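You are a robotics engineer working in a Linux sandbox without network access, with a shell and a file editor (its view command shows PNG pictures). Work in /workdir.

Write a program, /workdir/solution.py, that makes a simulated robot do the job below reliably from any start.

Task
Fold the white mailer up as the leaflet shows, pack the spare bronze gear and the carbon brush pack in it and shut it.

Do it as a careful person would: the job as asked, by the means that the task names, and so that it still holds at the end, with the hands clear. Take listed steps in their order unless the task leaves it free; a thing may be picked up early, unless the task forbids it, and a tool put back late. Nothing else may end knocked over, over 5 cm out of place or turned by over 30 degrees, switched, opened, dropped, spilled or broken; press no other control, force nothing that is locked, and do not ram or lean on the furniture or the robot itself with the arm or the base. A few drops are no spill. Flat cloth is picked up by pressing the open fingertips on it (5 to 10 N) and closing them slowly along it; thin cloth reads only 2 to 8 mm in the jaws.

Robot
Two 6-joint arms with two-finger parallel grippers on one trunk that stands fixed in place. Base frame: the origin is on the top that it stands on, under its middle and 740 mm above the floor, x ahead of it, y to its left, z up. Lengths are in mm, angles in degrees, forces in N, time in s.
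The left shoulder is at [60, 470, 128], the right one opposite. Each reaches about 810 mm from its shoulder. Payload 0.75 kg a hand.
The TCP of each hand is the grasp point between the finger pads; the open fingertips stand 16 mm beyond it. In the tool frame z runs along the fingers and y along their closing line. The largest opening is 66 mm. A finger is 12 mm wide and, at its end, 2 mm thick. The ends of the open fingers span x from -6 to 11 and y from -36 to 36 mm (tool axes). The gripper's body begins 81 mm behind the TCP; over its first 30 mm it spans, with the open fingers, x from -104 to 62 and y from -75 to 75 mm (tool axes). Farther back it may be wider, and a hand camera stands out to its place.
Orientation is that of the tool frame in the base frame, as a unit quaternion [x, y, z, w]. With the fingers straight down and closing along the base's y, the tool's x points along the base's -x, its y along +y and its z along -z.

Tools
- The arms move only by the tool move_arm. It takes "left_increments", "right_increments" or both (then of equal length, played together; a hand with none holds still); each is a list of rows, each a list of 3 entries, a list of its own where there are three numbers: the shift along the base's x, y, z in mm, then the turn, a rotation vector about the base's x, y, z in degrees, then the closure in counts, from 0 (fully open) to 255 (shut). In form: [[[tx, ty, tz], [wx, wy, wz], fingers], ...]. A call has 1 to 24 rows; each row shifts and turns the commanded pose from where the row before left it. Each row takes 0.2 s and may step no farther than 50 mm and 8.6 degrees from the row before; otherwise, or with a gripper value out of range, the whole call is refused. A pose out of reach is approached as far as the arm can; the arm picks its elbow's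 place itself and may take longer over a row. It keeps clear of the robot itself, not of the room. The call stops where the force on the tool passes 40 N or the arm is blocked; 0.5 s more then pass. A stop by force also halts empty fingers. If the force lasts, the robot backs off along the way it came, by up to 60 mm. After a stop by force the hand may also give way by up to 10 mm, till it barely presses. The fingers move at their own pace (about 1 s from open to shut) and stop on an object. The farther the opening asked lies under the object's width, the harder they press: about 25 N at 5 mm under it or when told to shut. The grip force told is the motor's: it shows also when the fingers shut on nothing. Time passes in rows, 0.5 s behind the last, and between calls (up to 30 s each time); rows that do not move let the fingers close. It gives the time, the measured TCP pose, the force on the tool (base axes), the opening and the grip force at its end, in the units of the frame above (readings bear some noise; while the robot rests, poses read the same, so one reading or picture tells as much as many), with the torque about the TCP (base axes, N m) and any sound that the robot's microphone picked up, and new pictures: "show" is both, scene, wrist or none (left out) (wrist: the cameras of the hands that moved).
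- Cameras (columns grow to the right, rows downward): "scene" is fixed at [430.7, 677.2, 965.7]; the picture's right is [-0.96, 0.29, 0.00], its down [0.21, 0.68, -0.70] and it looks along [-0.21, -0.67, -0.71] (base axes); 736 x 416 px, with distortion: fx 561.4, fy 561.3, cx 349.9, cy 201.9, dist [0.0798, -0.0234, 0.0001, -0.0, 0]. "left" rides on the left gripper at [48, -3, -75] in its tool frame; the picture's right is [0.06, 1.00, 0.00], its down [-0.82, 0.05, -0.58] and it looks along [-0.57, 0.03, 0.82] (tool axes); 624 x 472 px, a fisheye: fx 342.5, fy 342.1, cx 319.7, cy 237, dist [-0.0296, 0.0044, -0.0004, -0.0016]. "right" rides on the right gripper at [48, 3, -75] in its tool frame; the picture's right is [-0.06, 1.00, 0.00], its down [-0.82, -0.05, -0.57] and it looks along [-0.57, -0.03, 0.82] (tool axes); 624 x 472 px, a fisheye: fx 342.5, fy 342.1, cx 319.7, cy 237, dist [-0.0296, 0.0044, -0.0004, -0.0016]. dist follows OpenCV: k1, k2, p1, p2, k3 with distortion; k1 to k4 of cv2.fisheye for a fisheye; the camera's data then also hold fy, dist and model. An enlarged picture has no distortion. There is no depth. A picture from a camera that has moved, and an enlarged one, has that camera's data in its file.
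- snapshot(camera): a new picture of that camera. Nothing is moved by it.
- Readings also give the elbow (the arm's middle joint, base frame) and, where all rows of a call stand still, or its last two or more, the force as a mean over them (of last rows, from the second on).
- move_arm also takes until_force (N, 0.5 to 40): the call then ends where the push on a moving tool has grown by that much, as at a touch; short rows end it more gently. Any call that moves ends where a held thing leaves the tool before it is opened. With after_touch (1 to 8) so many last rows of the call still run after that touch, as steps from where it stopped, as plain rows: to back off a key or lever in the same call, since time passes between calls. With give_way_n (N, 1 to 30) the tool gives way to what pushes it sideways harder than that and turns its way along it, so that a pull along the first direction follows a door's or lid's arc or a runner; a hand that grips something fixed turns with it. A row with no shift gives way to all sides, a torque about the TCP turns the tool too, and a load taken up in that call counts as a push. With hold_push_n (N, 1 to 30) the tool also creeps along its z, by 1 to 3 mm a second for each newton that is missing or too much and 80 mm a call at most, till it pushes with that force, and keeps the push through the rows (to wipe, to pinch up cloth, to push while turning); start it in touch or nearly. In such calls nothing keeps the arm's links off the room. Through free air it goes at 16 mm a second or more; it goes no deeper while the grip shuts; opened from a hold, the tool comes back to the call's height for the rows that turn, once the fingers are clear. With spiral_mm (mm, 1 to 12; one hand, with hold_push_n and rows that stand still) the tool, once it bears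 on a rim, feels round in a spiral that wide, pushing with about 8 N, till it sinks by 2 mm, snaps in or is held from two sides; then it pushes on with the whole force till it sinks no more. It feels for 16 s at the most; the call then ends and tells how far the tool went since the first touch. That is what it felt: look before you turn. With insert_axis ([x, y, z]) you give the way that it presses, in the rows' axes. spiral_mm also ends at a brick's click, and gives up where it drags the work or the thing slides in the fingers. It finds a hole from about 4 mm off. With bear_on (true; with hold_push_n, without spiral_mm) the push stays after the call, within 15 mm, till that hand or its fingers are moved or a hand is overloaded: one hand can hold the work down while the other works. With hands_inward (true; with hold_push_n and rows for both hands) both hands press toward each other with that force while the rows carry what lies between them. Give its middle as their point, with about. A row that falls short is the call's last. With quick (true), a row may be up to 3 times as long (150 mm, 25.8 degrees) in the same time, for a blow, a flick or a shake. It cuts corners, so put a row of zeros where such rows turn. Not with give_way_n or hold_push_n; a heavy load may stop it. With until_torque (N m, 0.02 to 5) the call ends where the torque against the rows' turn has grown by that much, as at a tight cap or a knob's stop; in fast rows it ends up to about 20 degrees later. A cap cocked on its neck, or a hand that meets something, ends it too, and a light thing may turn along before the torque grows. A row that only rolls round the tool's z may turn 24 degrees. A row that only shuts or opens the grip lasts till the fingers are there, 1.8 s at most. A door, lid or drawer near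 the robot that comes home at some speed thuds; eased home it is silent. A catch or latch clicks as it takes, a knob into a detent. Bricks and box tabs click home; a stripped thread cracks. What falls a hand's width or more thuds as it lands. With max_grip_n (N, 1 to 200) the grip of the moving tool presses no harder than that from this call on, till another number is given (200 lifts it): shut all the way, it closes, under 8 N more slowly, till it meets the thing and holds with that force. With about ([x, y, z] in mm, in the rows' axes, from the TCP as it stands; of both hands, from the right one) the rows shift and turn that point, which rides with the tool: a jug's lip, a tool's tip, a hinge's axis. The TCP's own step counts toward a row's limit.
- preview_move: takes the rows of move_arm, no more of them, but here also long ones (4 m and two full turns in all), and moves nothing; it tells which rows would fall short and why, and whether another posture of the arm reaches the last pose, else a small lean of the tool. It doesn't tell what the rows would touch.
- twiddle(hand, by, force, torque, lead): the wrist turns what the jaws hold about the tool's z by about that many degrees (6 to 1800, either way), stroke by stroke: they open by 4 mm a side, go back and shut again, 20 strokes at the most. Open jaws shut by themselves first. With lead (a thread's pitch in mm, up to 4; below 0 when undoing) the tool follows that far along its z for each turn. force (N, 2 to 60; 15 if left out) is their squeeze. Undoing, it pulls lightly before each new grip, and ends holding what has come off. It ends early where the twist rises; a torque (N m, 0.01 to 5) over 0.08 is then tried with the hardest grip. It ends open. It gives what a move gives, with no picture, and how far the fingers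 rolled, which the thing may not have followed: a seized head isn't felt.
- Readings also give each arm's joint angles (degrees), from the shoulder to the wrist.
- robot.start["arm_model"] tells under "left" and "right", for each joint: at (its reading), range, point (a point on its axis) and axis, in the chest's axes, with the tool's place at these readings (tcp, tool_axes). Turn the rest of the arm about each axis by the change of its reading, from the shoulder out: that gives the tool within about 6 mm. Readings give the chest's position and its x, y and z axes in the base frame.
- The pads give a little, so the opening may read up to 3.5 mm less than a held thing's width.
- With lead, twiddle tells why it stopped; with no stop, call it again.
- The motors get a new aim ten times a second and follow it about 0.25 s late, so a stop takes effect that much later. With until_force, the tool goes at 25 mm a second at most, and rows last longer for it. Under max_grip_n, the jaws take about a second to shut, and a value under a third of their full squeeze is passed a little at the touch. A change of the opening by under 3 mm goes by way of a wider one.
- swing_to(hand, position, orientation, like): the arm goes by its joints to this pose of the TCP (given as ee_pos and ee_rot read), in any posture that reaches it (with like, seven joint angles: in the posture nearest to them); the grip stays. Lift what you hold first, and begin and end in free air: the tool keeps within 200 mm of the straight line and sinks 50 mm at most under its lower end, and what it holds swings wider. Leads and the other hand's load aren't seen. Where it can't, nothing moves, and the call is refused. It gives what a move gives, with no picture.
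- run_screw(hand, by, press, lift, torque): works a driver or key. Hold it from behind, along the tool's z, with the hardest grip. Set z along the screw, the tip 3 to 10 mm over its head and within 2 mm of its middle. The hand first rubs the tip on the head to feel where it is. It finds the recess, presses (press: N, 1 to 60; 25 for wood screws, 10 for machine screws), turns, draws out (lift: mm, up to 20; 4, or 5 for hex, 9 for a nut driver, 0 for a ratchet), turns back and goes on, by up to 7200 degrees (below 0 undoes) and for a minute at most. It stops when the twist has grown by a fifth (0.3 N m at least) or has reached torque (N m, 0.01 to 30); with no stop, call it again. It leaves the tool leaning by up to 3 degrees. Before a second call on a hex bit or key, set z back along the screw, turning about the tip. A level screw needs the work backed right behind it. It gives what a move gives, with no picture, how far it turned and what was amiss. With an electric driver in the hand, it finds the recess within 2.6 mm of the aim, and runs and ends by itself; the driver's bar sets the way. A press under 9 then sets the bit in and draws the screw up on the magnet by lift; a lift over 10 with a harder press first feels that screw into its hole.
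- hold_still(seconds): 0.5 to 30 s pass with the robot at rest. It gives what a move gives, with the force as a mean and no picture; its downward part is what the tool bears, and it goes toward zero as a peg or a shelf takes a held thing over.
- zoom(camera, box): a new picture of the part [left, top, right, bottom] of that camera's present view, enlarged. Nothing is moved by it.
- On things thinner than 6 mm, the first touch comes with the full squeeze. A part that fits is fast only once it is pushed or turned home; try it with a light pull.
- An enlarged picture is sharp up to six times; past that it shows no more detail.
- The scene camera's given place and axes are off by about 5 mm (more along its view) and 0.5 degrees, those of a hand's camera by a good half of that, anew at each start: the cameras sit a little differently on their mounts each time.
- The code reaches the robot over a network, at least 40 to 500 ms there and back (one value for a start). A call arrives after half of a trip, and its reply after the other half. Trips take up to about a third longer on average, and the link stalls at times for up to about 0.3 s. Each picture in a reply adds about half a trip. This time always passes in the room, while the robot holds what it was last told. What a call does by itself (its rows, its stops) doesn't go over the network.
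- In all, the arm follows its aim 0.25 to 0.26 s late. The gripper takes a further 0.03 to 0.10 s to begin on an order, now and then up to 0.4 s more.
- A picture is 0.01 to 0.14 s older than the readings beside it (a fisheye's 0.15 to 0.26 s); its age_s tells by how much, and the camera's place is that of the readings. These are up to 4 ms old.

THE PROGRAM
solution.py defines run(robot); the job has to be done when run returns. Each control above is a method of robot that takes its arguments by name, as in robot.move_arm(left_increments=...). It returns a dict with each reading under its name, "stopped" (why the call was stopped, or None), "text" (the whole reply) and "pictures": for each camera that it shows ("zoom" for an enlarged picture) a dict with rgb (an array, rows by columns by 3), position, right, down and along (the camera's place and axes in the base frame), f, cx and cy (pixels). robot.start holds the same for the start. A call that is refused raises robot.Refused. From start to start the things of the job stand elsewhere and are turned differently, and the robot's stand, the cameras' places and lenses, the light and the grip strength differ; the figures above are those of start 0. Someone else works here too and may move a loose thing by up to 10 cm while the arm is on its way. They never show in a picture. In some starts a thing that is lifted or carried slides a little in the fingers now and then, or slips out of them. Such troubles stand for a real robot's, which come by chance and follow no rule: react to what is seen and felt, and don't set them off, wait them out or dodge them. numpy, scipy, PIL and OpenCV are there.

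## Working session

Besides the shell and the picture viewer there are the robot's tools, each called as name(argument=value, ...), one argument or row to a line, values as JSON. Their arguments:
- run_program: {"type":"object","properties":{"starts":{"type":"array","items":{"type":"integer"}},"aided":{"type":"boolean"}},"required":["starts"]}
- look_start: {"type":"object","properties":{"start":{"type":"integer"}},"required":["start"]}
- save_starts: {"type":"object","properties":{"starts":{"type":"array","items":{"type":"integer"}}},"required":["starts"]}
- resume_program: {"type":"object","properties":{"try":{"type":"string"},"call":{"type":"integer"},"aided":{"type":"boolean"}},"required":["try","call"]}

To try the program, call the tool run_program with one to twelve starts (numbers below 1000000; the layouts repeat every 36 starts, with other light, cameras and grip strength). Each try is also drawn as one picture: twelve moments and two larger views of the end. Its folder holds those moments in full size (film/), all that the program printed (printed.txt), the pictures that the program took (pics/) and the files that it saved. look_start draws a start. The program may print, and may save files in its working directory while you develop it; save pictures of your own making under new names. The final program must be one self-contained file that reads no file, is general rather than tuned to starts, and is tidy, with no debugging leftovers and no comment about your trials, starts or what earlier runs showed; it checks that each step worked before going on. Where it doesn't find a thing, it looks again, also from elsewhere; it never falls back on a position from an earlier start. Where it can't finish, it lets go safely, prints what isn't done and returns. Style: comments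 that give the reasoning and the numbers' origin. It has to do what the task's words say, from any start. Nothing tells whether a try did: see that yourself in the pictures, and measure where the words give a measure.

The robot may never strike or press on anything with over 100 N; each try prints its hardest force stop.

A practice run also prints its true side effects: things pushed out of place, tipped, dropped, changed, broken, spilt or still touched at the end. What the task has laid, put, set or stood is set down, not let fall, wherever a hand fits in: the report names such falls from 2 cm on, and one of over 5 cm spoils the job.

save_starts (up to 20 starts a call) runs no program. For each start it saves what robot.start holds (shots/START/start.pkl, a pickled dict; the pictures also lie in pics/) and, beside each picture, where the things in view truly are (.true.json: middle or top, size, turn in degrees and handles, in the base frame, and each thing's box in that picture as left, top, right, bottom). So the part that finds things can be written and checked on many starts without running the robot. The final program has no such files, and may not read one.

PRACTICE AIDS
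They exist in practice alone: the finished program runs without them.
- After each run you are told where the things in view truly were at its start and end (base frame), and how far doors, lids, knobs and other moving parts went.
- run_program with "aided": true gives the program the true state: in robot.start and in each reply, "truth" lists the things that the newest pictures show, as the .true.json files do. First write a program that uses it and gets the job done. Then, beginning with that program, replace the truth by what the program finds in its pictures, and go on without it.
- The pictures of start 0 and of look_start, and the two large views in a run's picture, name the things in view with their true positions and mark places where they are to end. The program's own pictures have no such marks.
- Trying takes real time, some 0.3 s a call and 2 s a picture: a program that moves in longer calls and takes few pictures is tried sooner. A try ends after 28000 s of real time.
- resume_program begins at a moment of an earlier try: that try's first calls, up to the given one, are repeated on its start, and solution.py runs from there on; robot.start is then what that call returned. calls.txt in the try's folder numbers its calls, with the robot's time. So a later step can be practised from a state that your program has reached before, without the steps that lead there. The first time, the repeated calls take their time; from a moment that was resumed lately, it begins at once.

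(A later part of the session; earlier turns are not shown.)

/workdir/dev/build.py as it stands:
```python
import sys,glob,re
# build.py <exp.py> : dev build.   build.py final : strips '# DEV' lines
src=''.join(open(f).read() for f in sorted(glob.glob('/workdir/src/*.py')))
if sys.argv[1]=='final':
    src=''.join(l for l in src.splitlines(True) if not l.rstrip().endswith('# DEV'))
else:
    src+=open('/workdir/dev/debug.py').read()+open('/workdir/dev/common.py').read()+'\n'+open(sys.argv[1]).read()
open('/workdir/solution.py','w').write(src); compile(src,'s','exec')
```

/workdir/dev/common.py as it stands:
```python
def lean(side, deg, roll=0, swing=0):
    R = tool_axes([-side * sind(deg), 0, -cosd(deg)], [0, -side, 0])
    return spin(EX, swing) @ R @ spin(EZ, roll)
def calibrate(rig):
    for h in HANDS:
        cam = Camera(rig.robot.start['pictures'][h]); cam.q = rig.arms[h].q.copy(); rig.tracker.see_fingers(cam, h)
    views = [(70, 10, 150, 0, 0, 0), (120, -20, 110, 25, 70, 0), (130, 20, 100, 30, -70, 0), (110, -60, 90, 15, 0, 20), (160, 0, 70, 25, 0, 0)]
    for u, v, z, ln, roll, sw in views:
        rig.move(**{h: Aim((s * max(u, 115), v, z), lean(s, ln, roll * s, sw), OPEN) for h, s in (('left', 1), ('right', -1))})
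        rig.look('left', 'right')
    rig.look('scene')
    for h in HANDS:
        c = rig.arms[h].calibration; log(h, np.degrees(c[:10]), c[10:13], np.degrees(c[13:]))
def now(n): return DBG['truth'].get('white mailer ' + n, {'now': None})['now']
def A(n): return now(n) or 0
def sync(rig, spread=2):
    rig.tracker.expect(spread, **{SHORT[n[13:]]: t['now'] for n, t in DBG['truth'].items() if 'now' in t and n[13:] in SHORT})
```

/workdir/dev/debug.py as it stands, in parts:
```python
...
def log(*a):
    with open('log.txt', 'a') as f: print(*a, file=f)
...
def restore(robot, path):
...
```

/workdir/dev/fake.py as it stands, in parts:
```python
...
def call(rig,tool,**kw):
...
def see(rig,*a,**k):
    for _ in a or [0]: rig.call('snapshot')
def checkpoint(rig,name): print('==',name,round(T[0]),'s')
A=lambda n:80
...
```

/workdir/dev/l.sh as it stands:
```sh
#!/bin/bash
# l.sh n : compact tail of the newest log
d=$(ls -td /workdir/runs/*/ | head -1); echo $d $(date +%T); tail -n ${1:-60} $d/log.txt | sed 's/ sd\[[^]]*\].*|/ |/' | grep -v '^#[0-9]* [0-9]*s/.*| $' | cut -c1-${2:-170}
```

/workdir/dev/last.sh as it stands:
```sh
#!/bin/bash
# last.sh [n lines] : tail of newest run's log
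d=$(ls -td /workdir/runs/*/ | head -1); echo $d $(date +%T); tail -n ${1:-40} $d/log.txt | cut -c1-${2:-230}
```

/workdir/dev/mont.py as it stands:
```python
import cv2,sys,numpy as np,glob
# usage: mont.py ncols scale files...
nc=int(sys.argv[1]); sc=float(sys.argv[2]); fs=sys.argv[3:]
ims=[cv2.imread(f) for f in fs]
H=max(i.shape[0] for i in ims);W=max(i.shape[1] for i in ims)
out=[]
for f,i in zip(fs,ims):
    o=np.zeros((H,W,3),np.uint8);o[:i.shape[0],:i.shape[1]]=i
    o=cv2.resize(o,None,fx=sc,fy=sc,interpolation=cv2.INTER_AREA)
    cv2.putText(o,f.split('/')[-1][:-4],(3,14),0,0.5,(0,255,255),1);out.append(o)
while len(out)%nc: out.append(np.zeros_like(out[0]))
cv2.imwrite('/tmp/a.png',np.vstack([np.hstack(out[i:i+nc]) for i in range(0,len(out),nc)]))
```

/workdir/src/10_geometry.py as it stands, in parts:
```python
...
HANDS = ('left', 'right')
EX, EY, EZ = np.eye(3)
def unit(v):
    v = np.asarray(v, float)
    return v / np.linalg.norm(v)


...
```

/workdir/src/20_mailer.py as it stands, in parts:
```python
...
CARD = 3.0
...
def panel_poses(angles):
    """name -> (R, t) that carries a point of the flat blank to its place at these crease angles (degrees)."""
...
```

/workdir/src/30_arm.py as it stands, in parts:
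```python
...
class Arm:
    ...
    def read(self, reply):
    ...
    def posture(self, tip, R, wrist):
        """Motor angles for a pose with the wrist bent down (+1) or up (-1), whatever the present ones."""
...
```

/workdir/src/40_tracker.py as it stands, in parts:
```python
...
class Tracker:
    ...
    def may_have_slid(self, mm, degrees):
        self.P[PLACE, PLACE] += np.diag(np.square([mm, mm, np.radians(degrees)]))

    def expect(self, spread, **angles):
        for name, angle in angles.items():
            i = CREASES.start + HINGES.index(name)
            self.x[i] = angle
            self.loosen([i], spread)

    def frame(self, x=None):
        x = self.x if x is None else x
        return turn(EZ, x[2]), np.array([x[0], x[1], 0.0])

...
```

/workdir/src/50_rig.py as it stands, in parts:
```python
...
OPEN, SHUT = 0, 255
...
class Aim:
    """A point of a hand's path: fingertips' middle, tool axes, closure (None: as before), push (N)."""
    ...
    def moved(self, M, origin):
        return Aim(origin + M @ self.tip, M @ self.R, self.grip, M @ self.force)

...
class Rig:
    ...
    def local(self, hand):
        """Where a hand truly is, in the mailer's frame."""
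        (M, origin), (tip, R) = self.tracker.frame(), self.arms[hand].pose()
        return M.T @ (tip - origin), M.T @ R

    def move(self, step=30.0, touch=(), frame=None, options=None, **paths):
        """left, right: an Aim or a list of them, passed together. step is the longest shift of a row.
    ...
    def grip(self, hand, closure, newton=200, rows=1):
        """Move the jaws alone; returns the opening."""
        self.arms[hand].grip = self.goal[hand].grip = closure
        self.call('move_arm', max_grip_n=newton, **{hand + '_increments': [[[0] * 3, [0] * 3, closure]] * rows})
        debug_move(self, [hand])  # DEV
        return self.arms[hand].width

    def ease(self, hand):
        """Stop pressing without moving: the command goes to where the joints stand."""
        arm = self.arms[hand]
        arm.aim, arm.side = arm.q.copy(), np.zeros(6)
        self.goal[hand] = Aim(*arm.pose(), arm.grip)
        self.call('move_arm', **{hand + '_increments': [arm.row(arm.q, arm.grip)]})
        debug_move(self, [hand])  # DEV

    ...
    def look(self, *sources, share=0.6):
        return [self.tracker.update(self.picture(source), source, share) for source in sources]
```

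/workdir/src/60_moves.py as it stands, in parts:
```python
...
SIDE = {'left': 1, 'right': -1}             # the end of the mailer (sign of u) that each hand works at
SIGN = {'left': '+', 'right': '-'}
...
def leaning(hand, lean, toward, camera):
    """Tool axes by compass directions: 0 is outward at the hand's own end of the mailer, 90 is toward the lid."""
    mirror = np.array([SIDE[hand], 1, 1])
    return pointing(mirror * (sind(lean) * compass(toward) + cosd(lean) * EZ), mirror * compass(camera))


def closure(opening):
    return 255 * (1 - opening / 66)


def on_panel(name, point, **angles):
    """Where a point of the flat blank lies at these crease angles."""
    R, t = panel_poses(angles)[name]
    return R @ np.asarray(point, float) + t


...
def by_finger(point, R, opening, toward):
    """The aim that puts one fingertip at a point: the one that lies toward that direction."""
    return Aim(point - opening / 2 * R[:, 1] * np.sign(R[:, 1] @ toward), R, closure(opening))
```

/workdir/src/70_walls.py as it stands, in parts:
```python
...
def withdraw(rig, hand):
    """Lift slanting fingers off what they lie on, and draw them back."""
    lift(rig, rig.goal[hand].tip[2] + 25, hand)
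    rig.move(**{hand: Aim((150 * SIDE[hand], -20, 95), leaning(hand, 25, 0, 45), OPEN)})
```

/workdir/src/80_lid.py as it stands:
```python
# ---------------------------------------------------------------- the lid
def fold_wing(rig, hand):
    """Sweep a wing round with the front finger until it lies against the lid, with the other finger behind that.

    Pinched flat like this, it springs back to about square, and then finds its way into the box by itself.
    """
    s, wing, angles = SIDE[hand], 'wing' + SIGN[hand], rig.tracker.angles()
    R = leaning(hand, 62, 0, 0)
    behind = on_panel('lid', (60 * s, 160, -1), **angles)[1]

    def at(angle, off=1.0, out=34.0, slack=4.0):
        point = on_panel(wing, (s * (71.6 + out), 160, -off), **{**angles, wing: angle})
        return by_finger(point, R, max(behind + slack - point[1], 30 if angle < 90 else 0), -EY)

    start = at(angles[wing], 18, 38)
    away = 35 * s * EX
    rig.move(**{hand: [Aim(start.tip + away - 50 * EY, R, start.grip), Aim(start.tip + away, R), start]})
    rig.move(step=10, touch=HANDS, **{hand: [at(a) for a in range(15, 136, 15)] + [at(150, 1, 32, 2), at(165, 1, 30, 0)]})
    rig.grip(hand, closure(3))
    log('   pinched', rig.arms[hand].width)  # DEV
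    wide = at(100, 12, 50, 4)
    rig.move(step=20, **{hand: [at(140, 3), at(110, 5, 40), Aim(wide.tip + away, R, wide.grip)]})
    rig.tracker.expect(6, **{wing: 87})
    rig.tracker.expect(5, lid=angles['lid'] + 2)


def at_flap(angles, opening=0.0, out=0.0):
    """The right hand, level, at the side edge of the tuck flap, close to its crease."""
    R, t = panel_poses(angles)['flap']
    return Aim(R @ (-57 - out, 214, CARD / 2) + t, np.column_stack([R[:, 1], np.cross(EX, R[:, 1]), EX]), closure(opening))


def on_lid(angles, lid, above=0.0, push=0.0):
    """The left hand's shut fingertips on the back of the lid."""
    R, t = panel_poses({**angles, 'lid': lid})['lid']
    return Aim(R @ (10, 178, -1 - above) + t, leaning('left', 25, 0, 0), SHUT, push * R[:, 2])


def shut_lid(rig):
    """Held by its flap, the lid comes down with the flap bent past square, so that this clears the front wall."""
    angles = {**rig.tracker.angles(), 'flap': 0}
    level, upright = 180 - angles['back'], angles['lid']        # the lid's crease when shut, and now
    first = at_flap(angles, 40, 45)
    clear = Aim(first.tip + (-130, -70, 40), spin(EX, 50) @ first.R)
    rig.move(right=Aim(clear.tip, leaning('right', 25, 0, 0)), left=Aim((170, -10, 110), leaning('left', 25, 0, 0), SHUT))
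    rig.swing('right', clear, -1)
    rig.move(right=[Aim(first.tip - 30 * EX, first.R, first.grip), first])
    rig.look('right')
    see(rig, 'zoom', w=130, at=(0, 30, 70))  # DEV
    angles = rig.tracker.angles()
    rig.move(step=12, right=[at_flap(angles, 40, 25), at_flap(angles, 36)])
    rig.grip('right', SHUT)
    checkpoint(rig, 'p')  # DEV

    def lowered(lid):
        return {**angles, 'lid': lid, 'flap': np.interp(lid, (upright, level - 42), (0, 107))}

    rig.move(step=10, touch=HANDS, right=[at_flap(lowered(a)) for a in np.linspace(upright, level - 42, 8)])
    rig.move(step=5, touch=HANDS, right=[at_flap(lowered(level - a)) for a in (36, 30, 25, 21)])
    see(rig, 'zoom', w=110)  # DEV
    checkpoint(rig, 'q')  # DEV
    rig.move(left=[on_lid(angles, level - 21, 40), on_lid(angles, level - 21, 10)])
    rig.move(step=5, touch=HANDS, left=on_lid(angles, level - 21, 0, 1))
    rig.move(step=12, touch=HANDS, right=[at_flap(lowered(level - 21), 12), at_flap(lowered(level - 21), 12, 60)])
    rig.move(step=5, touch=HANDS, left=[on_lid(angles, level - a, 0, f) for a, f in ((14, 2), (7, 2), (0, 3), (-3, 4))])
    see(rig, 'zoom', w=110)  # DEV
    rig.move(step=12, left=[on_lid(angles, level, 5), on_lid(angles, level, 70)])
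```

View /tmp/a.png

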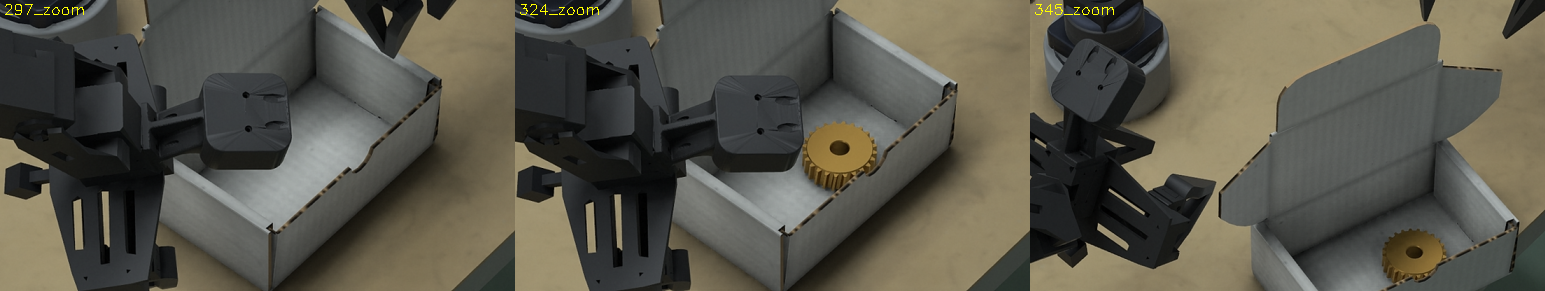

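```bash
cd /workdir
python3 - <<'E'
p='/workdir/src/80_lid.py'; s=open(p).read()
a=s.index('def fold_wing'); b=s.index('def at_flap')
s=s[:a]+'''def at_lid(hand, angles, opening=0.0, out=0.0, push=0.0):
    """A hand astride the standing lid, from the side; it can hold the box down through it."""
    R = leaning(hand, 62, 0, 0)
    return Aim(on_panel('lid', (SIDE[hand] * 46, 160, CARD / 2), **angles) - out * R[:, 2], R, closure(opening), -push * EZ)


def fold_wing(rig, hand, angles):
    """Sweep a wing round with the front finger until it lies against the lid, with the other finger behind that.

    Pinched flat like this, it springs back to about square, and then finds its way into the box by itself.
    """
    s, wing, R = SIDE[hand], 'wing' + SIGN[hand], leaning(hand, 62, 0, 0)
    behind = on_panel('lid', (60 * s, 160, -1), **angles)[1]

    def at(angle, off=1.0, out=40.0, slack=4.0):
        point = on_panel(wing, (s * (71.6 + out), 160, -off), **{**angles, wing: angle})
        return by_finger(point, R, max(behind + slack - point[1], 25 if angle < 90 else 0), -EY)

    start = at(angles[wing], 16)
    rig.move(**{hand: [Aim(start.tip + (45 * s, -25, 10), R, start.grip), Aim(start.tip + 30 * s * EX, R), start]})
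    rig.move(step=10, touch=HANDS, **{hand: [at(a, out=44) for a in range(15, 91, 15)] + [at(a) for a in (105, 120)]
                                      + [at(135, 1, 36), at(150, 1, 33, 2), at(165, 1, 30, 0)]})
    return rig.grip(hand, SHUT) > 4.3       # two layers of card read about 6 mm, one about 2


def fold_wings(rig):
    """One hand backs the lid while the other folds its wing; the lid would tilt before a wing bends."""
    angles = rig.tracker.angles()
    rig.move(left=[at_lid('left', angles, 40, 100), at_lid('left', angles, 40, 70)])
    rig.move(step=15, left=at_lid('left', angles, 40))
    rig.grip('left', SHUT)
    rig.move(step=5, left=at_lid('left', angles, push=9))
    good = fold_wing(rig, 'right', angles)
    rig.move(step=15, touch=HANDS, left=[at_lid('left', angles), at_lid('left', angles, 25), at_lid('left', angles, 30, 95)],
             right=Aim(rig.local('right')[0], leaning('right', 62, 0, 0), SHUT, -9 * EZ))
    checkpoint(rig, 'v')  # DEV
    good &= fold_wing(rig, 'left', angles)
    rig.ease('right')
    paths = {}
    for hand in HANDS:
        rear = at_lid(hand, angles).tip + 5 * EY
        paths[hand] = [by_finger(rear + SIDE[hand] * out * EX, leaning(hand, 62, 0, 0), opening, EY)
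                       for out, opening in ((0, 12), (5, 32), (20, 50), (45, 60), (90, 60))]
    rig.move(step=15, touch=HANDS, **paths)
    rig.tracker.expect(6, **{'wing+': 87, 'wing-': 87})
    rig.tracker.expect(4, lid=angles['lid'])
    rig.tracker.may_have_slid(3, 2)
    return good


'''+s[b:]
open(p,'w').write(s)
E
cat > dev/e29.py <<'E'
@guarded
def run(robot):
    rig = restore(robot, '/workdir/runs/067_start32/ck_k.pkl'); tr = rig.tracker
    log(fold_wings(rig)); rig.look('left', 'right'); see(rig, 'zoom', w=130, at=(0, 30, 70)); checkpoint(rig, 'w')
    if 0 < A('left lid wing') < 75 or 0 < A('right lid wing') < 75: return
    shut_lid(rig); see(rig, 'zoom', w=110)
E
python3 dev/build.py dev/e29.py && python3 dev/fake.py 2>&1 | head -14
```

```text
#270  r jointstep -18
== v 19 s
== w 32 s
#282  r jointstep -26, l jointstep -17
== p 45 s
#291  r cam-table 19
== q 56 s
#293  r cam-table 19, l rail-flap -1
#294  l rail-flap -1, r cam-table 19, l rail-lid 6
#295  l rail-lid 6, l rail-flap -1, r cam-table 19
#296  l rail-lid -1, l rail-flap -1, r cam-table 19, l rail-w+ 1
#298  l rail-lid 1, l rail-flap 2, l rail-w+ 5, r cam-table 19
time 67
```

resume_program(
  try="067_start32",
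  call=265,
  aided=true,
)

```text
start 32: the program ran to its end; ended at 527 s after 36 calls; force stops 0; side effects: none; picture: runs/068_start32/film.png
truly, at the start (base frame, mm): white mailer middle [247.0, 25.0, 2.0], turned 93.0 degrees; spare bronze gear middle [277.0, -340.0, 8.0], turned -72.0 degrees; white mailer inside top [243.0, 25.0, 3.0], turned 93.0 degrees; carbon brush pack middle [60.0, -215.0, 9.0], turned 138.0 degrees; white mailer front wall middle [325.0, 29.0, 2.0], turned to 0.0 degrees (shut 90.0, open 0.0); white mailer left front ear middle [329.0, -72.0, 2.0], turned to -0.0 degrees (shut 90.0, open 0.0); white mailer left outer wall middle [253.0, -87.0, 2.0], turned to -0.0 degrees (shut 90.0, open 0.0); white mailer left wall top middle [254.0, -119.0, 2.0], turned to -0.0 degrees (shut 90.0, open 0.0); white mailer back wall middle [169.0, 22.0, 2.0], turned to -0.0 degrees (shut 90.0, open 0.0); white mailer left back ear middle [176.0, -79.0, 2.0], turned to 0.0 degrees (shut 90.0, open 0.0); white mailer left inner wall middle [256.0, -151.0, 2.0], turned to -0.0 degrees (shut 90.0, open 0.0); white mailer right front ear middle [319.0, 130.0, 2.0], turned to -0.0 degrees (shut 90.0, open 0.0); white mailer right outer wall middle [242.0, 138.0, 2.0], turned to -0.0 degrees (shut 90.0, open 0.0); white mailer right back ear middle [166.0, 123.0, 2.0], turned to 0.0 degrees (shut 90.0, open 0.0); white mailer right wall top middle [240.0, 170.0, 2.0], turned to -0.0 degrees (shut 90.0, open 0.0); white mailer lid middle [93.0, 18.0, 2.0], turned to -0.0 degrees (shut 90.0, open 0.0)
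truly, at the end (base frame, mm): white mailer middle [109.0, 11.0, 51.0], turned 84.0 degrees; spare bronze gear middle [120.0, 32.0, 27.0], turned -96.0 degrees; white mailer inside top [110.0, 11.0, 55.0], turned 84.0 degrees; carbon brush pack middle [42.0, -160.0, 9.0], turned 140.0 degrees; white mailer lid middle [211.0, 1.0, 82.0], turned to 18.0 degrees (shut 90.0, open 0.0); white mailer left lid wing middle [197.0, -66.0, 63.0], turned to 99.7 degrees (shut 90.0, open 0.0); white mailer right lid wing middle [211.0, 72.0, 62.0], turned to 93.3 degrees (shut 90.0, open 0.0); white mailer left wall top middle [158.0, -74.0, 50.0], turned to 94.4 degrees (shut 90.0, open 0.0); white mailer tuck flap middle [272.0, -5.0, 47.0], turned to 29.2 degrees (shut 90.0, open 0.0); white mailer back wall middle [138.0, 8.0, 99.0], turned to 91.3 degrees (shut 90.0, open 0.0); white mailer right wall top middle [175.0, 85.0, 50.0], turned to 83.0 degrees (shut 90.0, open 0.0); white mailer left back ear middle [128.0, -71.0, 78.0], turned to 89.4 degrees (shut 90.0, open 0.0); white mailer left outer wall middle [130.0, -75.0, 50.0], turned to 89.6 degrees (shut 90.0, open 0.0); white mailer left inner wall middle [130.0, -68.0, 50.0], turned to 84.8 degrees (shut 90.0, open 0.0); white mailer right inner wall middle [147.0, 84.0, 50.0], turned to 96.2 degrees (shut 90.0, open 0.0); white mailer left front ear middle [128.0, -71.0, 23.0], turned to 89.4 degrees (shut 90.0, open 0.0)
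truly, parts that move: white mailer front wall turns from 90 (shut) to 0 (open) degrees: 0 at the start, 0 to 90.1 on the way, 90.1 at the end; white mailer left front ear turns from 90 (shut) to 0 (open) degrees: -0 at the start, -0 to 89.4 on the way, 89.4 at the end; white mailer left outer wall turns from 90 (shut) to 0 (open) degrees: -0 at the start, -0 to 89.6 on the way, 89.6 at the end; white mailer left wall top turns from 90 (shut) to 0 (open) degrees: -0 at the start, -0 to 95.1 on the way, 94.4 at the end; white mailer back wall turns from 90 (shut) to 0 (open) degrees: -0 at the start, -0 to 91.3 on the way, 91.3 at the end; white mailer left back ear turns from 90 (shut) to 0 (open) degrees: 0 at the start, 0 to 89.4 on the way, 89.4 at the end; white mailer left inner wall turns from 90 (shut) to 0 (open) degrees: -0 at the start, -0 to 84.8 on the way, 84.8 at the end; white mailer right front ear turns from 90 (shut) to 0 (open) degrees: -0 at the start, -0 to 89.4 on the way, 89.4 at the end
```

```bash
cd /workdir && dev/l.sh 90; d=$(ls -td runs/*/ | head -1); python3 dev/mont.py 3 0.7 $(ls $d/pics/*zoom.png | tail -6)
```

```text
/workdir/runs/068_start32/ 16:41:12
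#266 462s/69 L[107.4  54.9 143.6] e[-0.4 -0.9 -1.5] F[6 3 0] w39.7 | M(217,6,1) y89 t0 fe-=89 o-=90 t-=95 be-=89 i-=84 o+=90 be+=89 t+=82 lid=-3 w-=7
#267 464s/72 L[ 46.7  54.7 113.1] e[ 0.7 -1.2  0.8] F[8 2 2] w39.7 | back=88 i+=97
#268 465s/75 L[ 44.7  53.5 114.1] e[-1.3 -2.4  1.9] F[5 2 3] w1.9 | M(215,7,1) y90 t0 lid=0
#269 466s/79 L[ 45.2  54.3 114.1] e[-0.8 -1.6  1.8] F[-7 -1 12] w1.9 | M(215,7,2) y90 t0
#271 474s/100 R[-41.6  50.6 113.3] e[ 1.7 -1.4  0.1] F[-2  0  3] w10.6 | w-=167
#272 479s/114 R[-41.3  51.6 113. ] e[ 1.9 -0.5 -0.2] F[-3  1  4] w6.4 | M(215,8,1) y90 t0 w-=172
#273 482s/123 L[128.6  56.6 157.7] e[-1.3  0.8  0.9] F[-9 -4 -2] w30.1 R[-41.4  51.8 113. ] e[-0.   0.3 -0. ] F[-1  0 12] w6.4 | front=86
== checkpoint v call 273
#275 489s/141 L[ 43.7  48.4 111.4] e[ 0.4 -3.6 -1.8] F[ 1 -3  4] w12.8 | M(216,7,1) y89 t0 w+=164
#276 490s/144 L[ 43.1  50.4 110.8] e[-0.2 -1.6 -2.4] F[ 0 -2  5] w6.1 | w+=172
#278 493s/152 L[134.7  31.4 110.7] e[-1.3  0.5 -1.5] F[-9 -6 -4] w60.2 R[-133.6   29.3  114. ] e[ 2.4 -1.6  1.8] F[ 8 -5 -4] w59.5 | M(216,8,1) y90 t0 fe+=89 w+=94 w-=104
True
#280 match left 116/152 ok (219.8,11.2) y89.9 | lid=-4
#281 match right 83/125 ok (220.0,10.9) y89.7 | 
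#282 see zoom | 
== checkpoint w call 282
#287 match right 74/125 BAD (219.5,10.9) y89.7 | 
#288 see zoom | 
#290 508s/179 R[-56.8  63.1 164.5] e[ 0.2  0.2 -1.3] F[-7  3  4] w1.9 q[ -28  -61 -172] | lid=-3
== checkpoint p call 290
#292 516s/201 R[-57.5 -25.2 107.5] e[-0.5 -0.9 -2.6] F[-5  6  2] w1.9 q[-44 -70 -11] | M(108,7,49) y90 t66 back=91 lid=20 flap=64
#293 518s/207 R[-57.5 -36.7  75.7] e[-0.5  0.7 -4. ] F[-5  4  2] w1.9 q[-46 -74   6] | M(111,8,62) y90 t82 lid=24 w-=102 flap=65
#294 see zoom | M(112,8,62) y90 t82
== checkpoint q call 294
#295 520s/214 L[  9.6 -10.8  97.3] e[-0.4  0.   0.7] F[0 0 8] | M(114,9,54) y89 t80 lid=23 w-=100 flap=68
#296 521s/217 L[  8.4 -18.2  93.2] e[-1.6 -3.8  5.9] F[ 0  1 13] | M(117,10,56) y88 t85 t+=83 lid=19 i+=96
#297 523s/223 R[-117.1  -36.3   80.3] e[-0.1  1.2  0.5] F[  5  -4 -10] w11.8 q[-54 -80   6] | M(114,10,51) y85 t89 lid=17 flap=37
#298 525s/228 L[  8.9 -20.6  57.5] e[-1.1 -0.6 -0.7] F[-2 -2 12] | M(114,10,51) y84 t90 front=90 lid=34 flap=18
#299 see zoom | 
#300 527s/234 L[ 10.1 -20.1 133.2] e[ 0.1 -0.1  1.3] F[-2  1 -7] | M(109,11,51) y84 t90 lid=18 flap=29
#301 see zoom | 
```

View /tmp/a.png

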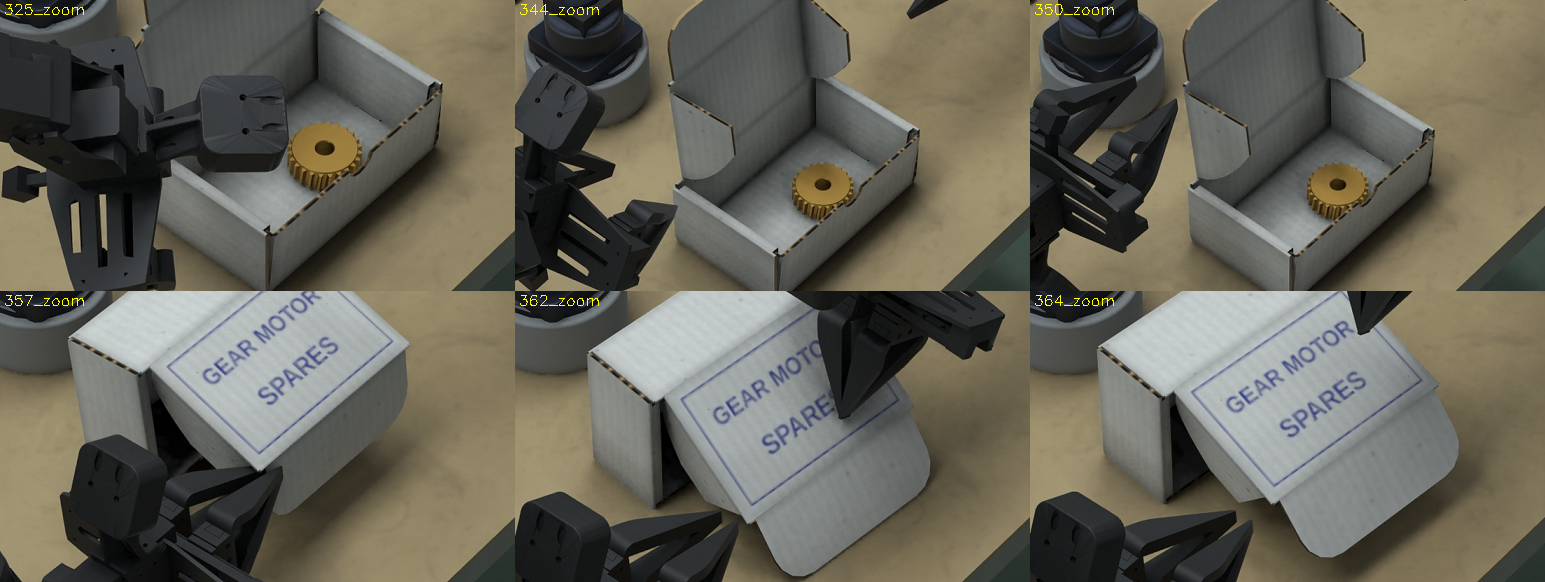

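```bash
cd /workdir
python3 - <<'E'
p='/workdir/src/80_lid.py'; s=open(p).read()
s=s.replace('''    checkpoint(rig, 'p')  # DEV

    def lowered(lid):
        return {**angles, 'lid': lid, 'flap': np.interp(lid, (upright, level - 42), (0, 107))}
''','''    checkpoint(rig, 'p')  # DEV
    lower_lid(rig)


def lower_lid(rig):
    angles = rig.tracker.angles()
    level, upright = 180 - angles['back'], angles['lid']        # the lid's crease when shut, and now
    # The creases would tip the light box over, so a fingertip holds it down, just outside the wing's way.
    R, top = leaning('left', 48, -25, 65), np.array([80.5, 12, 62])
    rig.move(left=Aim(top + (5, 0, 14), R, SHUT))
    rig.move(step=5, left=[Aim(top + 2 * EZ, R), Aim(top, R, force=-10 * EZ)])

    def lowered(lid):
        return {**angles, 'lid': lid, 'flap': np.interp(lid, (upright, level - 42), (0, 107))}
''')
s=s.replace('''    checkpoint(rig, 'q')  # DEV
    rig.move(left=[on_lid(angles, level - 21, 40), on_lid(angles, level - 21, 10)])
''','''    tucked = {**angles, 'lid': level - 21, 'flap': 88}         # now the front wall takes the flap's spring
    rig.move(step=5, touch=HANDS, right=at_flap(tucked))
    checkpoint(rig, 'q')  # DEV
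    rig.move(left=[Aim(top + 3 * EZ, R), Aim(top + (10, 0, 45), R), on_lid(angles, level - 21, 25), on_lid(angles, level - 21, 8)])
''')
s=s.replace("right=[at_flap(lowered(level - 21), 12), at_flap(lowered(level - 21), 12, 60)]","right=[at_flap(tucked, 10), at_flap(tucked, 10, 60)]")
s=s.replace("    level, upright = 180 - angles['back'], angles['lid']        # the lid's crease when shut, and now\n    first =","    first =")
s=s.replace("leaning('left', 25, 0, 0), SHUT, push * R[:, 2])","leaning('left', 25, -25, 65), SHUT, push * R[:, 2])")
open(p,'w').write(s)
E
cat > dev/e30.py <<'E'
@guarded
def run(robot):
    rig = restore(robot, '/workdir/runs/068_start32/ck_p.pkl'); tr = rig.tracker
    lower_lid(rig); see(rig, 'zoom', w=110); rig.call('hold_still', seconds=5); see(rig, 'zoom', w=110); checkpoint(rig, 'z')
E
python3 dev/build.py dev/e30.py && python3 dev/fake.py 2>&1 | head -14
```

```text
#295  r cam-table 19
#297  r cam-table 19
== q 18 s
#301  l cam-w+ -0
#303  l cam-w+ 5
== z 31 s
time 31
```

resume_program(
  try="068_start32",
  call=290,
  aided=true,
)

```text
start 32: the program ran to its end; ended at 541 s after 16 calls; force stops 0; side effects: spares box flap is still touched; picture: runs/069_start32/film.png
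truly, at the start (base frame, mm): white mailer middle [247.0, 25.0, 2.0], turned 93.0 degrees; spare bronze gear middle [277.0, -340.0, 8.0], turned -72.0 degrees; white mailer inside top [243.0, 25.0, 3.0], turned 93.0 degrees; carbon brush pack middle [60.0, -215.0, 9.0], turned 138.0 degrees; white mailer front wall middle [325.0, 29.0, 2.0], turned to 0.0 degrees (shut 90.0, open 0.0); white mailer left front ear middle [329.0, -72.0, 2.0], turned to -0.0 degrees (shut 90.0, open 0.0); white mailer left outer wall middle [253.0, -87.0, 2.0], turned to -0.0 degrees (shut 90.0, open 0.0); white mailer left wall top middle [254.0, -119.0, 2.0], turned to -0.0 degrees (shut 90.0, open 0.0); white mailer back wall middle [169.0, 22.0, 2.0], turned to -0.0 degrees (shut 90.0, open 0.0); white mailer left back ear middle [176.0, -79.0, 2.0], turned to 0.0 degrees (shut 90.0, open 0.0); white mailer left inner wall middle [256.0, -151.0, 2.0], turned to -0.0 degrees (shut 90.0, open 0.0); white mailer right front ear middle [319.0, 130.0, 2.0], turned to -0.0 degrees (shut 90.0, open 0.0); white mailer right outer wall middle [242.0, 138.0, 2.0], turned to -0.0 degrees (shut 90.0, open 0.0); white mailer right back ear middle [166.0, 123.0, 2.0], turned to 0.0 degrees (shut 90.0, open 0.0); white mailer right wall top middle [240.0, 170.0, 2.0], turned to -0.0 degrees (shut 90.0, open 0.0); white mailer lid middle [93.0, 18.0, 2.0], turned to -0.0 degrees (shut 90.0, open 0.0)
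truly, at the end (base frame, mm): white mailer middle [218.0, -47.0, 1.0], turned 82.0 degrees; spare bronze gear middle [226.0, -29.0, 11.0], turned -81.0 degrees; carbon brush pack middle [42.0, -160.0, 9.0], turned 140.0 degrees; white mailer left lid wing middle [212.0, -115.0, 57.0], turned to 100.2 degrees (shut 90.0, open 0.0); white mailer left wall top middle [206.0, -127.0, 59.0], turned to 94.7 degrees (shut 90.0, open 0.0); white mailer left front ear middle [235.0, -131.0, 30.0], turned to 89.4 degrees (shut 90.0, open 0.0); white mailer tuck flap middle [278.0, -56.0, 77.0], turned to 60.3 degrees (shut 90.0, open 0.0); white mailer left inner wall middle [207.0, -123.0, 31.0], turned to 84.5 degrees (shut 90.0, open 0.0); white mailer left outer wall middle [206.0, -130.0, 31.0], turned to 89.5 degrees (shut 90.0, open 0.0); white mailer lid middle [215.0, -47.0, 77.0], turned to 67.6 degrees (shut 90.0, open 0.0); white mailer front wall middle [268.0, -55.0, 30.0], turned to 86.4 degrees (shut 90.0, open 0.0); white mailer right wall top middle [230.0, 32.0, 60.0], turned to 82.1 degrees (shut 90.0, open 0.0); white mailer right lid wing middle [232.0, 22.0, 57.0], turned to 93.4 degrees (shut 90.0, open 0.0); white mailer left back ear middle [179.0, -123.0, 29.0], turned to 89.4 degrees (shut 90.0, open 0.0); white mailer right inner wall middle [229.0, 28.0, 32.0], turned to 97.1 degrees (shut 90.0, open 0.0); white mailer right outer wall middle [230.0, 35.0, 31.0], turned to 89.6 degrees (shut 90.0, open 0.0)
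truly, parts that move: white mailer front wall turns from 90 (shut) to 0 (open) degrees: 0 at the start, 0 to 86.4 on the way, 86.4 at the end; white mailer left front ear turns from 90 (shut) to 0 (open) degrees: -0 at the start, -0 to 89.4 on the way, 89.4 at the end; white mailer left outer wall turns from 90 (shut) to 0 (open) degrees: -0 at the start, -0 to 90.4 on the way, 89.5 at the end; white mailer left wall top turns from 90 (shut) to 0 (open) degrees: -0 at the start, -0 to 95.1 on the way, 94.7 at the end; white mailer back wall turns from 90 (shut) to 0 (open) degrees: -0 at the start, -0 to 91.3 on the way, 91.3 at the end; white mailer left back ear turns from 90 (shut) to 0 (open) degrees: 0 at the start, 0 to 89.6 on the way, 89.4 at the end; white mailer left inner wall turns from 90 (shut) to 0 (open) degrees: -0 at the start, -0 to 84.5 on the way, 84.5 at the end; white mailer right front ear turns from 90 (shut) to 0 (open) degrees: -0 at the start, -0 to 89.6 on the way, 89.4 at the end
```

```bash
cd /workdir && dev/last.sh 30 190; d=$(ls -td runs/*/ | head -1); python3 dev/mont.py 2 0.8 $(ls $d/pics/*zoom.png | tail -4)
```

```text
/workdir/runs/069_start32/ 17:22:15
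#291 511s/115 L[84.7 12.3 75.6] e[-0.8  0.3 -0.4] F[ 0 -2  5] | M(216,8,2) y90 t0 front=86 t-=95 back=88 fe+=89 o+=90 be+=89 t+=82 lid=-3 i+=97 w+=94 w-=103
#292 513s/121 L[81.9 11.2 60.7] e[ 1.4 -0.8 -1.3] F[ 0  1 16] | M(216,8,1) y90 t0
#294 520s/143 R[-57.  -24.4 106.7] e[-0.  -0.1 -3.4] F[-2  3  1] w2.9 q[-44 -70 -13] | M(205,3,10) y83 t6 o-=90 i-=84 lid=60 w-=90 flap=84
#295 522s/150 R[-57.6 -36.1  91.8] e[-0.6  1.3 12. ] F[-20  10  16] w4.2 q[-47 -76   3] | M(210,3,11) y85 t6 front=86 o-=90 w-=89 flap=86
#296 see zoom | 
#297 524s/157 R[-58.1 -41.7  84.5] e[-1.1  0.1  3.7] F[-12   7  10] w2.6 q[-46 -75  -9] | M(213,6,6) y87 t3 w-=97 flap=80
== checkpoint q call 297
#298 527s/165 L[11.4 -9.6 93.3] e[ 1.4  1.9 -1.4] F[4 3 2] | M(212,9,8) y86 t4 back=91 be-=90 lid=70 w-=99
#299 528s/168 L[ 10.1 -16.2  88.8] e[ 0.1 -1.8  1.5] F[1 0 8] | M(212,9,8) y86 t5
#300 531s/176 R[-116.8  -42.1   83.3] e[ 0.2 -0.4  2.5] F[ 5 -6 -8] w10.9 q[-55 -80 -12] | M(216,-44,1) y82 t0 o-=90 lid=66 w-=100 flap=61
#301 533s/182 L[  4.6 -22.1  80.2] e[-5.4 -2.1 21.9] F[ 6  0 34] | M(217,-50,3) y82 t1 lid=72 flap=52
#302 see zoom | fe-=89
#303 535s/190 L[  9.1 -22.  132.8] e[-0.9 -2.   0.8] F[-2  0 -6] | M(218,-47,1) y81 t0 lid=68 flap=60
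#304 see zoom | 
#306 see zoom | M(218,-47,1) y82 t0
== checkpoint z call 306
```

View /tmp/a.png

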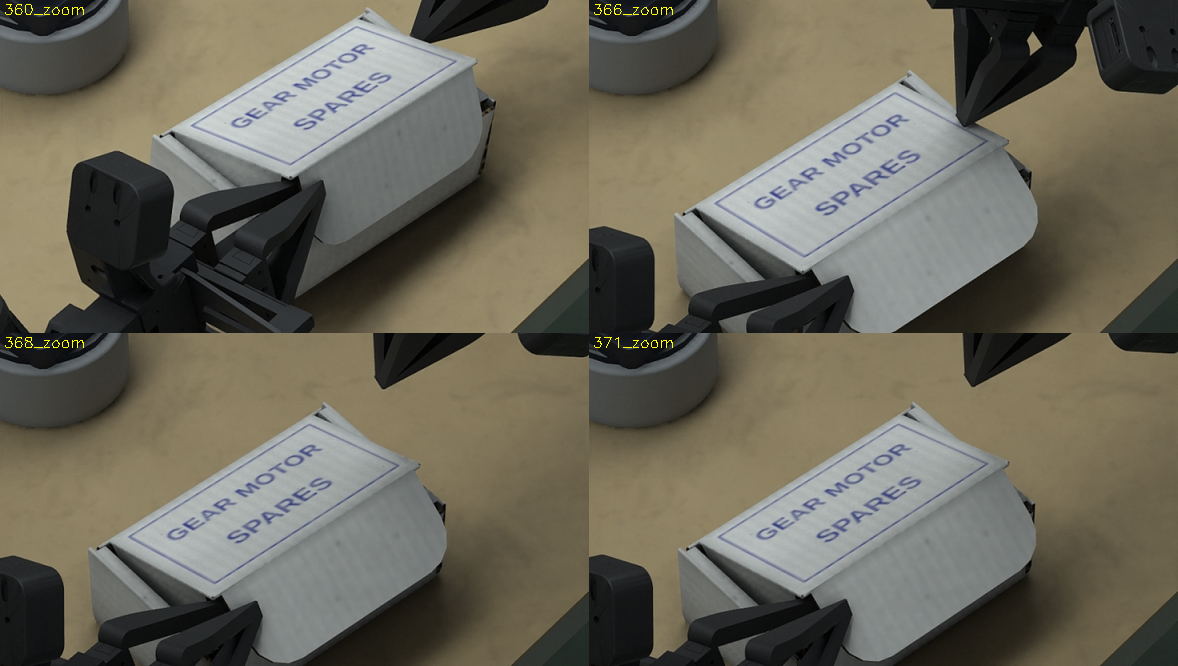

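```bash
cd /workdir
python3 - <<'E'
p='/workdir/src/80_lid.py'; s=open(p).read()
s=s[:s.index('def at_flap')]
s=s.replace('''def fold_wings(rig):
    """One hand backs the lid while the other folds its wing; the lid would tilt before a wing bends."""''','''def at_flap(angles, flap, opening=0.0, out=0.0):
    """The right hand, level, at the side edge of the tuck flap."""
    R, t = panel_poses({**angles, 'flap': flap})['flap']
    return Aim(R @ (-56 - out, 226, CARD / 2) + t, np.column_stack([R[:, 1], np.cross(EX, R[:, 1]), EX]), closure(opening))


def fold_flap(rig, angles):
    """Turn the tuck flap well past square. It keeps about half of that, and its spring later holds the lid shut."""
    first = at_flap(angles, 0, 40, 40)
    rig.move(right=[Aim(first.tip + (-40, -20, 10), leaning('right', 55, -20, -13), first.grip), first])
    rig.move(step=15, right=at_flap(angles, 0, 40))
    held = rig.grip('right', SHUT) > 1
    rig.move(step=12, touch=HANDS, right=[at_flap(angles, a) for a in range(20, 141, 20)])
    rig.move(step=20, touch=HANDS, right=[at_flap(angles, a) for a in (110, 85, 68)] + [at_flap(angles, 68, 25), at_flap(angles, 68, 30, 45)])
    rig.move(right=Aim((-165, 10, 150), leaning('right', 62, -10, 0)))
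    rig.tracker.expect(7, flap=68)
    return held


def fold_wings(rig):
    """One hand backs the lid while the other folds its wing; the lid would tilt before a wing bends."""''')
s=s.replace("    good = fold_wing(rig, 'right', angles)","    good = fold_flap(rig, angles)\n    checkpoint(rig, 'f')  # DEV\n    good &= fold_wing(rig, 'right', angles)")
s+='''def astride_lid(angles, rise, flap, above=0.0, off=0.0, push=0.0, lean=None):
    """The right hand's fingertips on the lid, which rises by this angle, and on its flap."""
    angles = {**angles, 'lid': 180 - angles['back'] - rise, 'flap': flap}
    a, b = on_panel('lid', (10, 175, -above), **angles), on_panel('flap', (10, 231, -off), **angles)
    R = leaning('right', np.degrees(np.arctan2(a[2] - b[2], a[1] - b[1])), -90, 0)
    return Aim((a + b) / 2, R, closure(np.linalg.norm(a - b)), push * unit(on_panel('back', (10, 107, 0), **angles) - b))


def on_flap(angles, rise, flap, off=0.0, push=0.0):
    """The right hand's front fingertip on the flap; it sticks there, and so steers both lid and flap."""
    angles = {**angles, 'lid': 180 - angles['back'] - rise, 'flap': flap}
    point = on_panel('flap', (10, 231, -off), **angles)
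    aim = by_finger(point, leaning('right', 5, -90, 0), 60, -EY)
    aim.force = push * unit(on_panel('back', (10, 107, 0), **angles) - point)
    return aim


def shut_lid(rig):
    angles = rig.tracker.angles()
    rise, flap = 180 - angles['back'] - angles['lid'], angles['flap']
    # The creases would tip the light box over, so two fingertips hold it down, just outside the wing's way.
    R, top = leaning('left', 70, 0, 0), np.array([79, 10, 66.5])
    rig.move(left=Aim(top + (10, 0, 14), R, closure(55)),
             right=[Aim((-130, 0, 215), leaning('right', 15, -45, 0)), on_flap(angles, rise, flap, 35), on_flap(angles, rise, flap, 10)])
    rig.move(step=5, left=[Aim(top + 2 * EZ, R), Aim(top, R, force=-15 * EZ)])
    checkpoint(rig, 'p')  # DEV
    rig.move(step=8, touch=HANDS, right=[on_flap(angles, rise, flap)] + [on_flap(angles, r, f, 0, 1) for r, f in
                                                                      zip(np.linspace(rise, 48, 5), np.linspace(flap + 4, 92, 5))])
    rig.move(step=5, touch=HANDS, right=[astride_lid(angles, 44, 100, push=1), astride_lid(angles, 40, 112, push=1.5)])
    see(rig, 'zoom', w=110)  # DEV
    checkpoint(rig, 'q')  # DEV
    rig.move(step=4, touch=HANDS, right=[astride_lid(angles, r, 112, push=1.5) for r in (34, 29, 24)])
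    see(rig, 'zoom', w=110)  # DEV
    R, last = rig.local('right')[1], astride_lid(angles, 24, 112)

    def rear(rise, opening, lean, above=0.0, push=0.0):
        point = on_panel('lid', (10, 175, -above), **{**angles, 'lid': 180 - angles['back'] - rise})
        aim = by_finger(point, leaning('right', lean, -90, 0), opening, EY)
        aim.force = -push * EZ
        return aim

    rig.move(step=6, touch=HANDS, right=[rear(22, 55, 25, 0, 1), rear(18, 66, 8, 0, 2), rear(10, 66, 0, 0, 2), rear(0, 66, -5, 0, 3), rear(-3, 66, -5, 0, 4)])
    see(rig, 'zoom', w=110)  # DEV
    rig.move(step=8, right=[rear(0, 66, -5, 3), rear(0, 66, -5, 25), rear(0, 66, -5, 70)])
    withdraw(rig, 'left')
'''
open(p,'w').write(s)
E
cat > dev/e29.py <<'E'
@guarded
def run(robot):
    rig = restore(robot, '/workdir/runs/067_start32/ck_k.pkl'); tr = rig.tracker
    log(fold_wings(rig)); rig.look('left', 'right'); see(rig, 'zoom', w=130, at=(0, 30, 70)); checkpoint(rig, 'w')
    if 0 < A('left lid wing') < 75 or 0 < A('right lid wing') < 75: return
    shut_lid(rig); rig.call('hold_still', seconds=5); see(rig, 'zoom', w=110); checkpoint(rig, 'z')
E
python3 dev/build.py dev/e29.py && python3 dev/fake.py 2>&1 | head -34
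```

```text
EXC
time 28
Traceback (most recent call last):
  File "<string>", line 1399, in run
  File "<string>", line 1423, in run
  File "<string>", line 1257, in fold_wings
  File "<string>", line 1245, in fold_flap
  File "<string>", line 664, in move
Trouble: the right hand cannot reach [ 195. -129.  156.]
```

```bash
cd /workdir && cat > /tmp/t.py <<'E'
for f in ('off','clear','search'): exec(open(f'/workdir/dev/{f}.py').read())
rig=restore(FR(32),'/workdir/runs/067_start32/ck_k.pkl'); A0=rig.tracker.angles()
M,o=rig.tracker.frame(); arm=rig.arms['right']
def Q(n,a):
    g=a.moved(M,o); q=arm.posture(g.tip,g.R,1); print(n,None if q is None else np.degrees(q).astype(int))
for f in (0,68,140): Q(f,at_flap(A0,f))
for c in (-150,-90,-45,0,45,90,150): Q(('62',c),Aim((-165,10,150),leaning('right',62,-10,c)))
for c in (-150,-90,-45,0,45,90,150): Q(('25',c),Aim((-165,10,150),leaning('right',25,0,c)))
Q('lid',at_lid('right',A0))
E
python3 /tmp/t.py
```

```text
0 [ 65   0 145 150  61   9]
68 [ 61   4 144 145  64  78]
140 [ 61  10 144 148  70 146]
('62', -150) [ 35 -15 142  78  55 122]
('62', -90) [ 35 -15 142  78  54 157]
('62', -45) [  35  -15  142   78   54 -173]
('62', 0) [ 35 -15 141  78  55 -96]
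('62', 45) [ 35 -14 141  78  55 -45]
('62', 90) [ 35 -14 141  78  55 -23]
('62', 150) [ 35 -14 142  78  55  23]
('25', -150) [ 56 -15 122  15  53 171]
('25', -90) [  57  -15  122   14   53 -130]
('25', -45) [ 57 -15 122  14  53 -88]
('25', 0) [ 57 -14 121  15  54 -40]
('25', 45) [ 56 -14 121  15  54   6]
('25', 90) [ 56 -14 121  15  53  48]
('25', 150) [ 56 -15 122  15  53 105]
lid [  67   -1  136  126   25 -141]
```

```bash
cd /workdir && python3 - <<'E'
p='/workdir/src/80_lid.py'; s=open(p).read()
s=s.replace("leaning(hand, 62, 0, 0)","leaning(hand, 62, 0, 180)").replace("leaning('right', 62, 0, 0)","leaning('right', 62, 0, 180)")
s=s.replace("leaning('right', 55, -20, -13)","leaning('right', 55, -15, 130)").replace("    rig.move(right=Aim((-165, 10, 150), leaning('right', 62, -10, 0)))\n","    rig.move(right=Aim((-165, 15, 150), leaning('right', 70, 0, 180)))\n")
s=s.replace("    rig.move(left=[at_lid('left', angles, 40, 100), at_lid('left', angles, 40, 70)])","    rig.move(left=[Aim((150, 10, 140), leaning('left', 55, -15, 130), closure(40)), at_lid('left', angles, 40, 95), at_lid('left', angles, 40, 70)])")
s=s.replace("    rig.tracker.expect(6, **{'wing+': 87, 'wing-': 87})","    rig.move(**{hand: [Aim((145 * s, 0, 115), leaning(hand, 50, -15, 120)), Aim((150 * s, -20, 115), leaning(hand, 25, 0, 60), OPEN)]\n                for hand, s in SIDE.items()})\n    rig.tracker.expect(7, **{'wing+': 95, 'wing-': 95})")
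open(p,'w').write(s)
E
python3 dev/build.py dev/e29.py && python3 dev/fake.py 2>&1 | head -34
```

```text
== f 30 s
== v 40 s
== w 58 s
#289  l jointstep -25
== p 65 s
#291  hands 13
#292  hands 12
== q 72 s
#296  r rail-flap -1, hands 12
#298  r rail-flap -1, hands 12
#299  hands 14
#300  hands 2, l jointstep -22
== z 88 s
time 88
```

```bash
cd /workdir && sed -i "s/(10, 175,/(-5, 175,/g; s/(10, 231,/(-5, 231,/g; s/(10, 107, 0)/(-5, 107, 0)/g; s/np.array(\[79, 10, 66.5\])/np.array([79, 12, 66.5])/; s/rear(0, 66, -5, 25), rear(0, 66, -5, 70)\])/rear(0, 66, -5, 25), rear(0, 66, -5, 70)])\n    rig.move(right=Aim((-150, -20, 130), leaning('right', 25, 0, 45)))/" src/80_lid.py && python3 dev/build.py dev/e29.py && python3 dev/fake.py 2>&1 | grep -v == | head
```

```text
#289  l jointstep -25
#296  r rail-flap -1
#298  r rail-flap -1
#301  l jointstep -22
time 90
```

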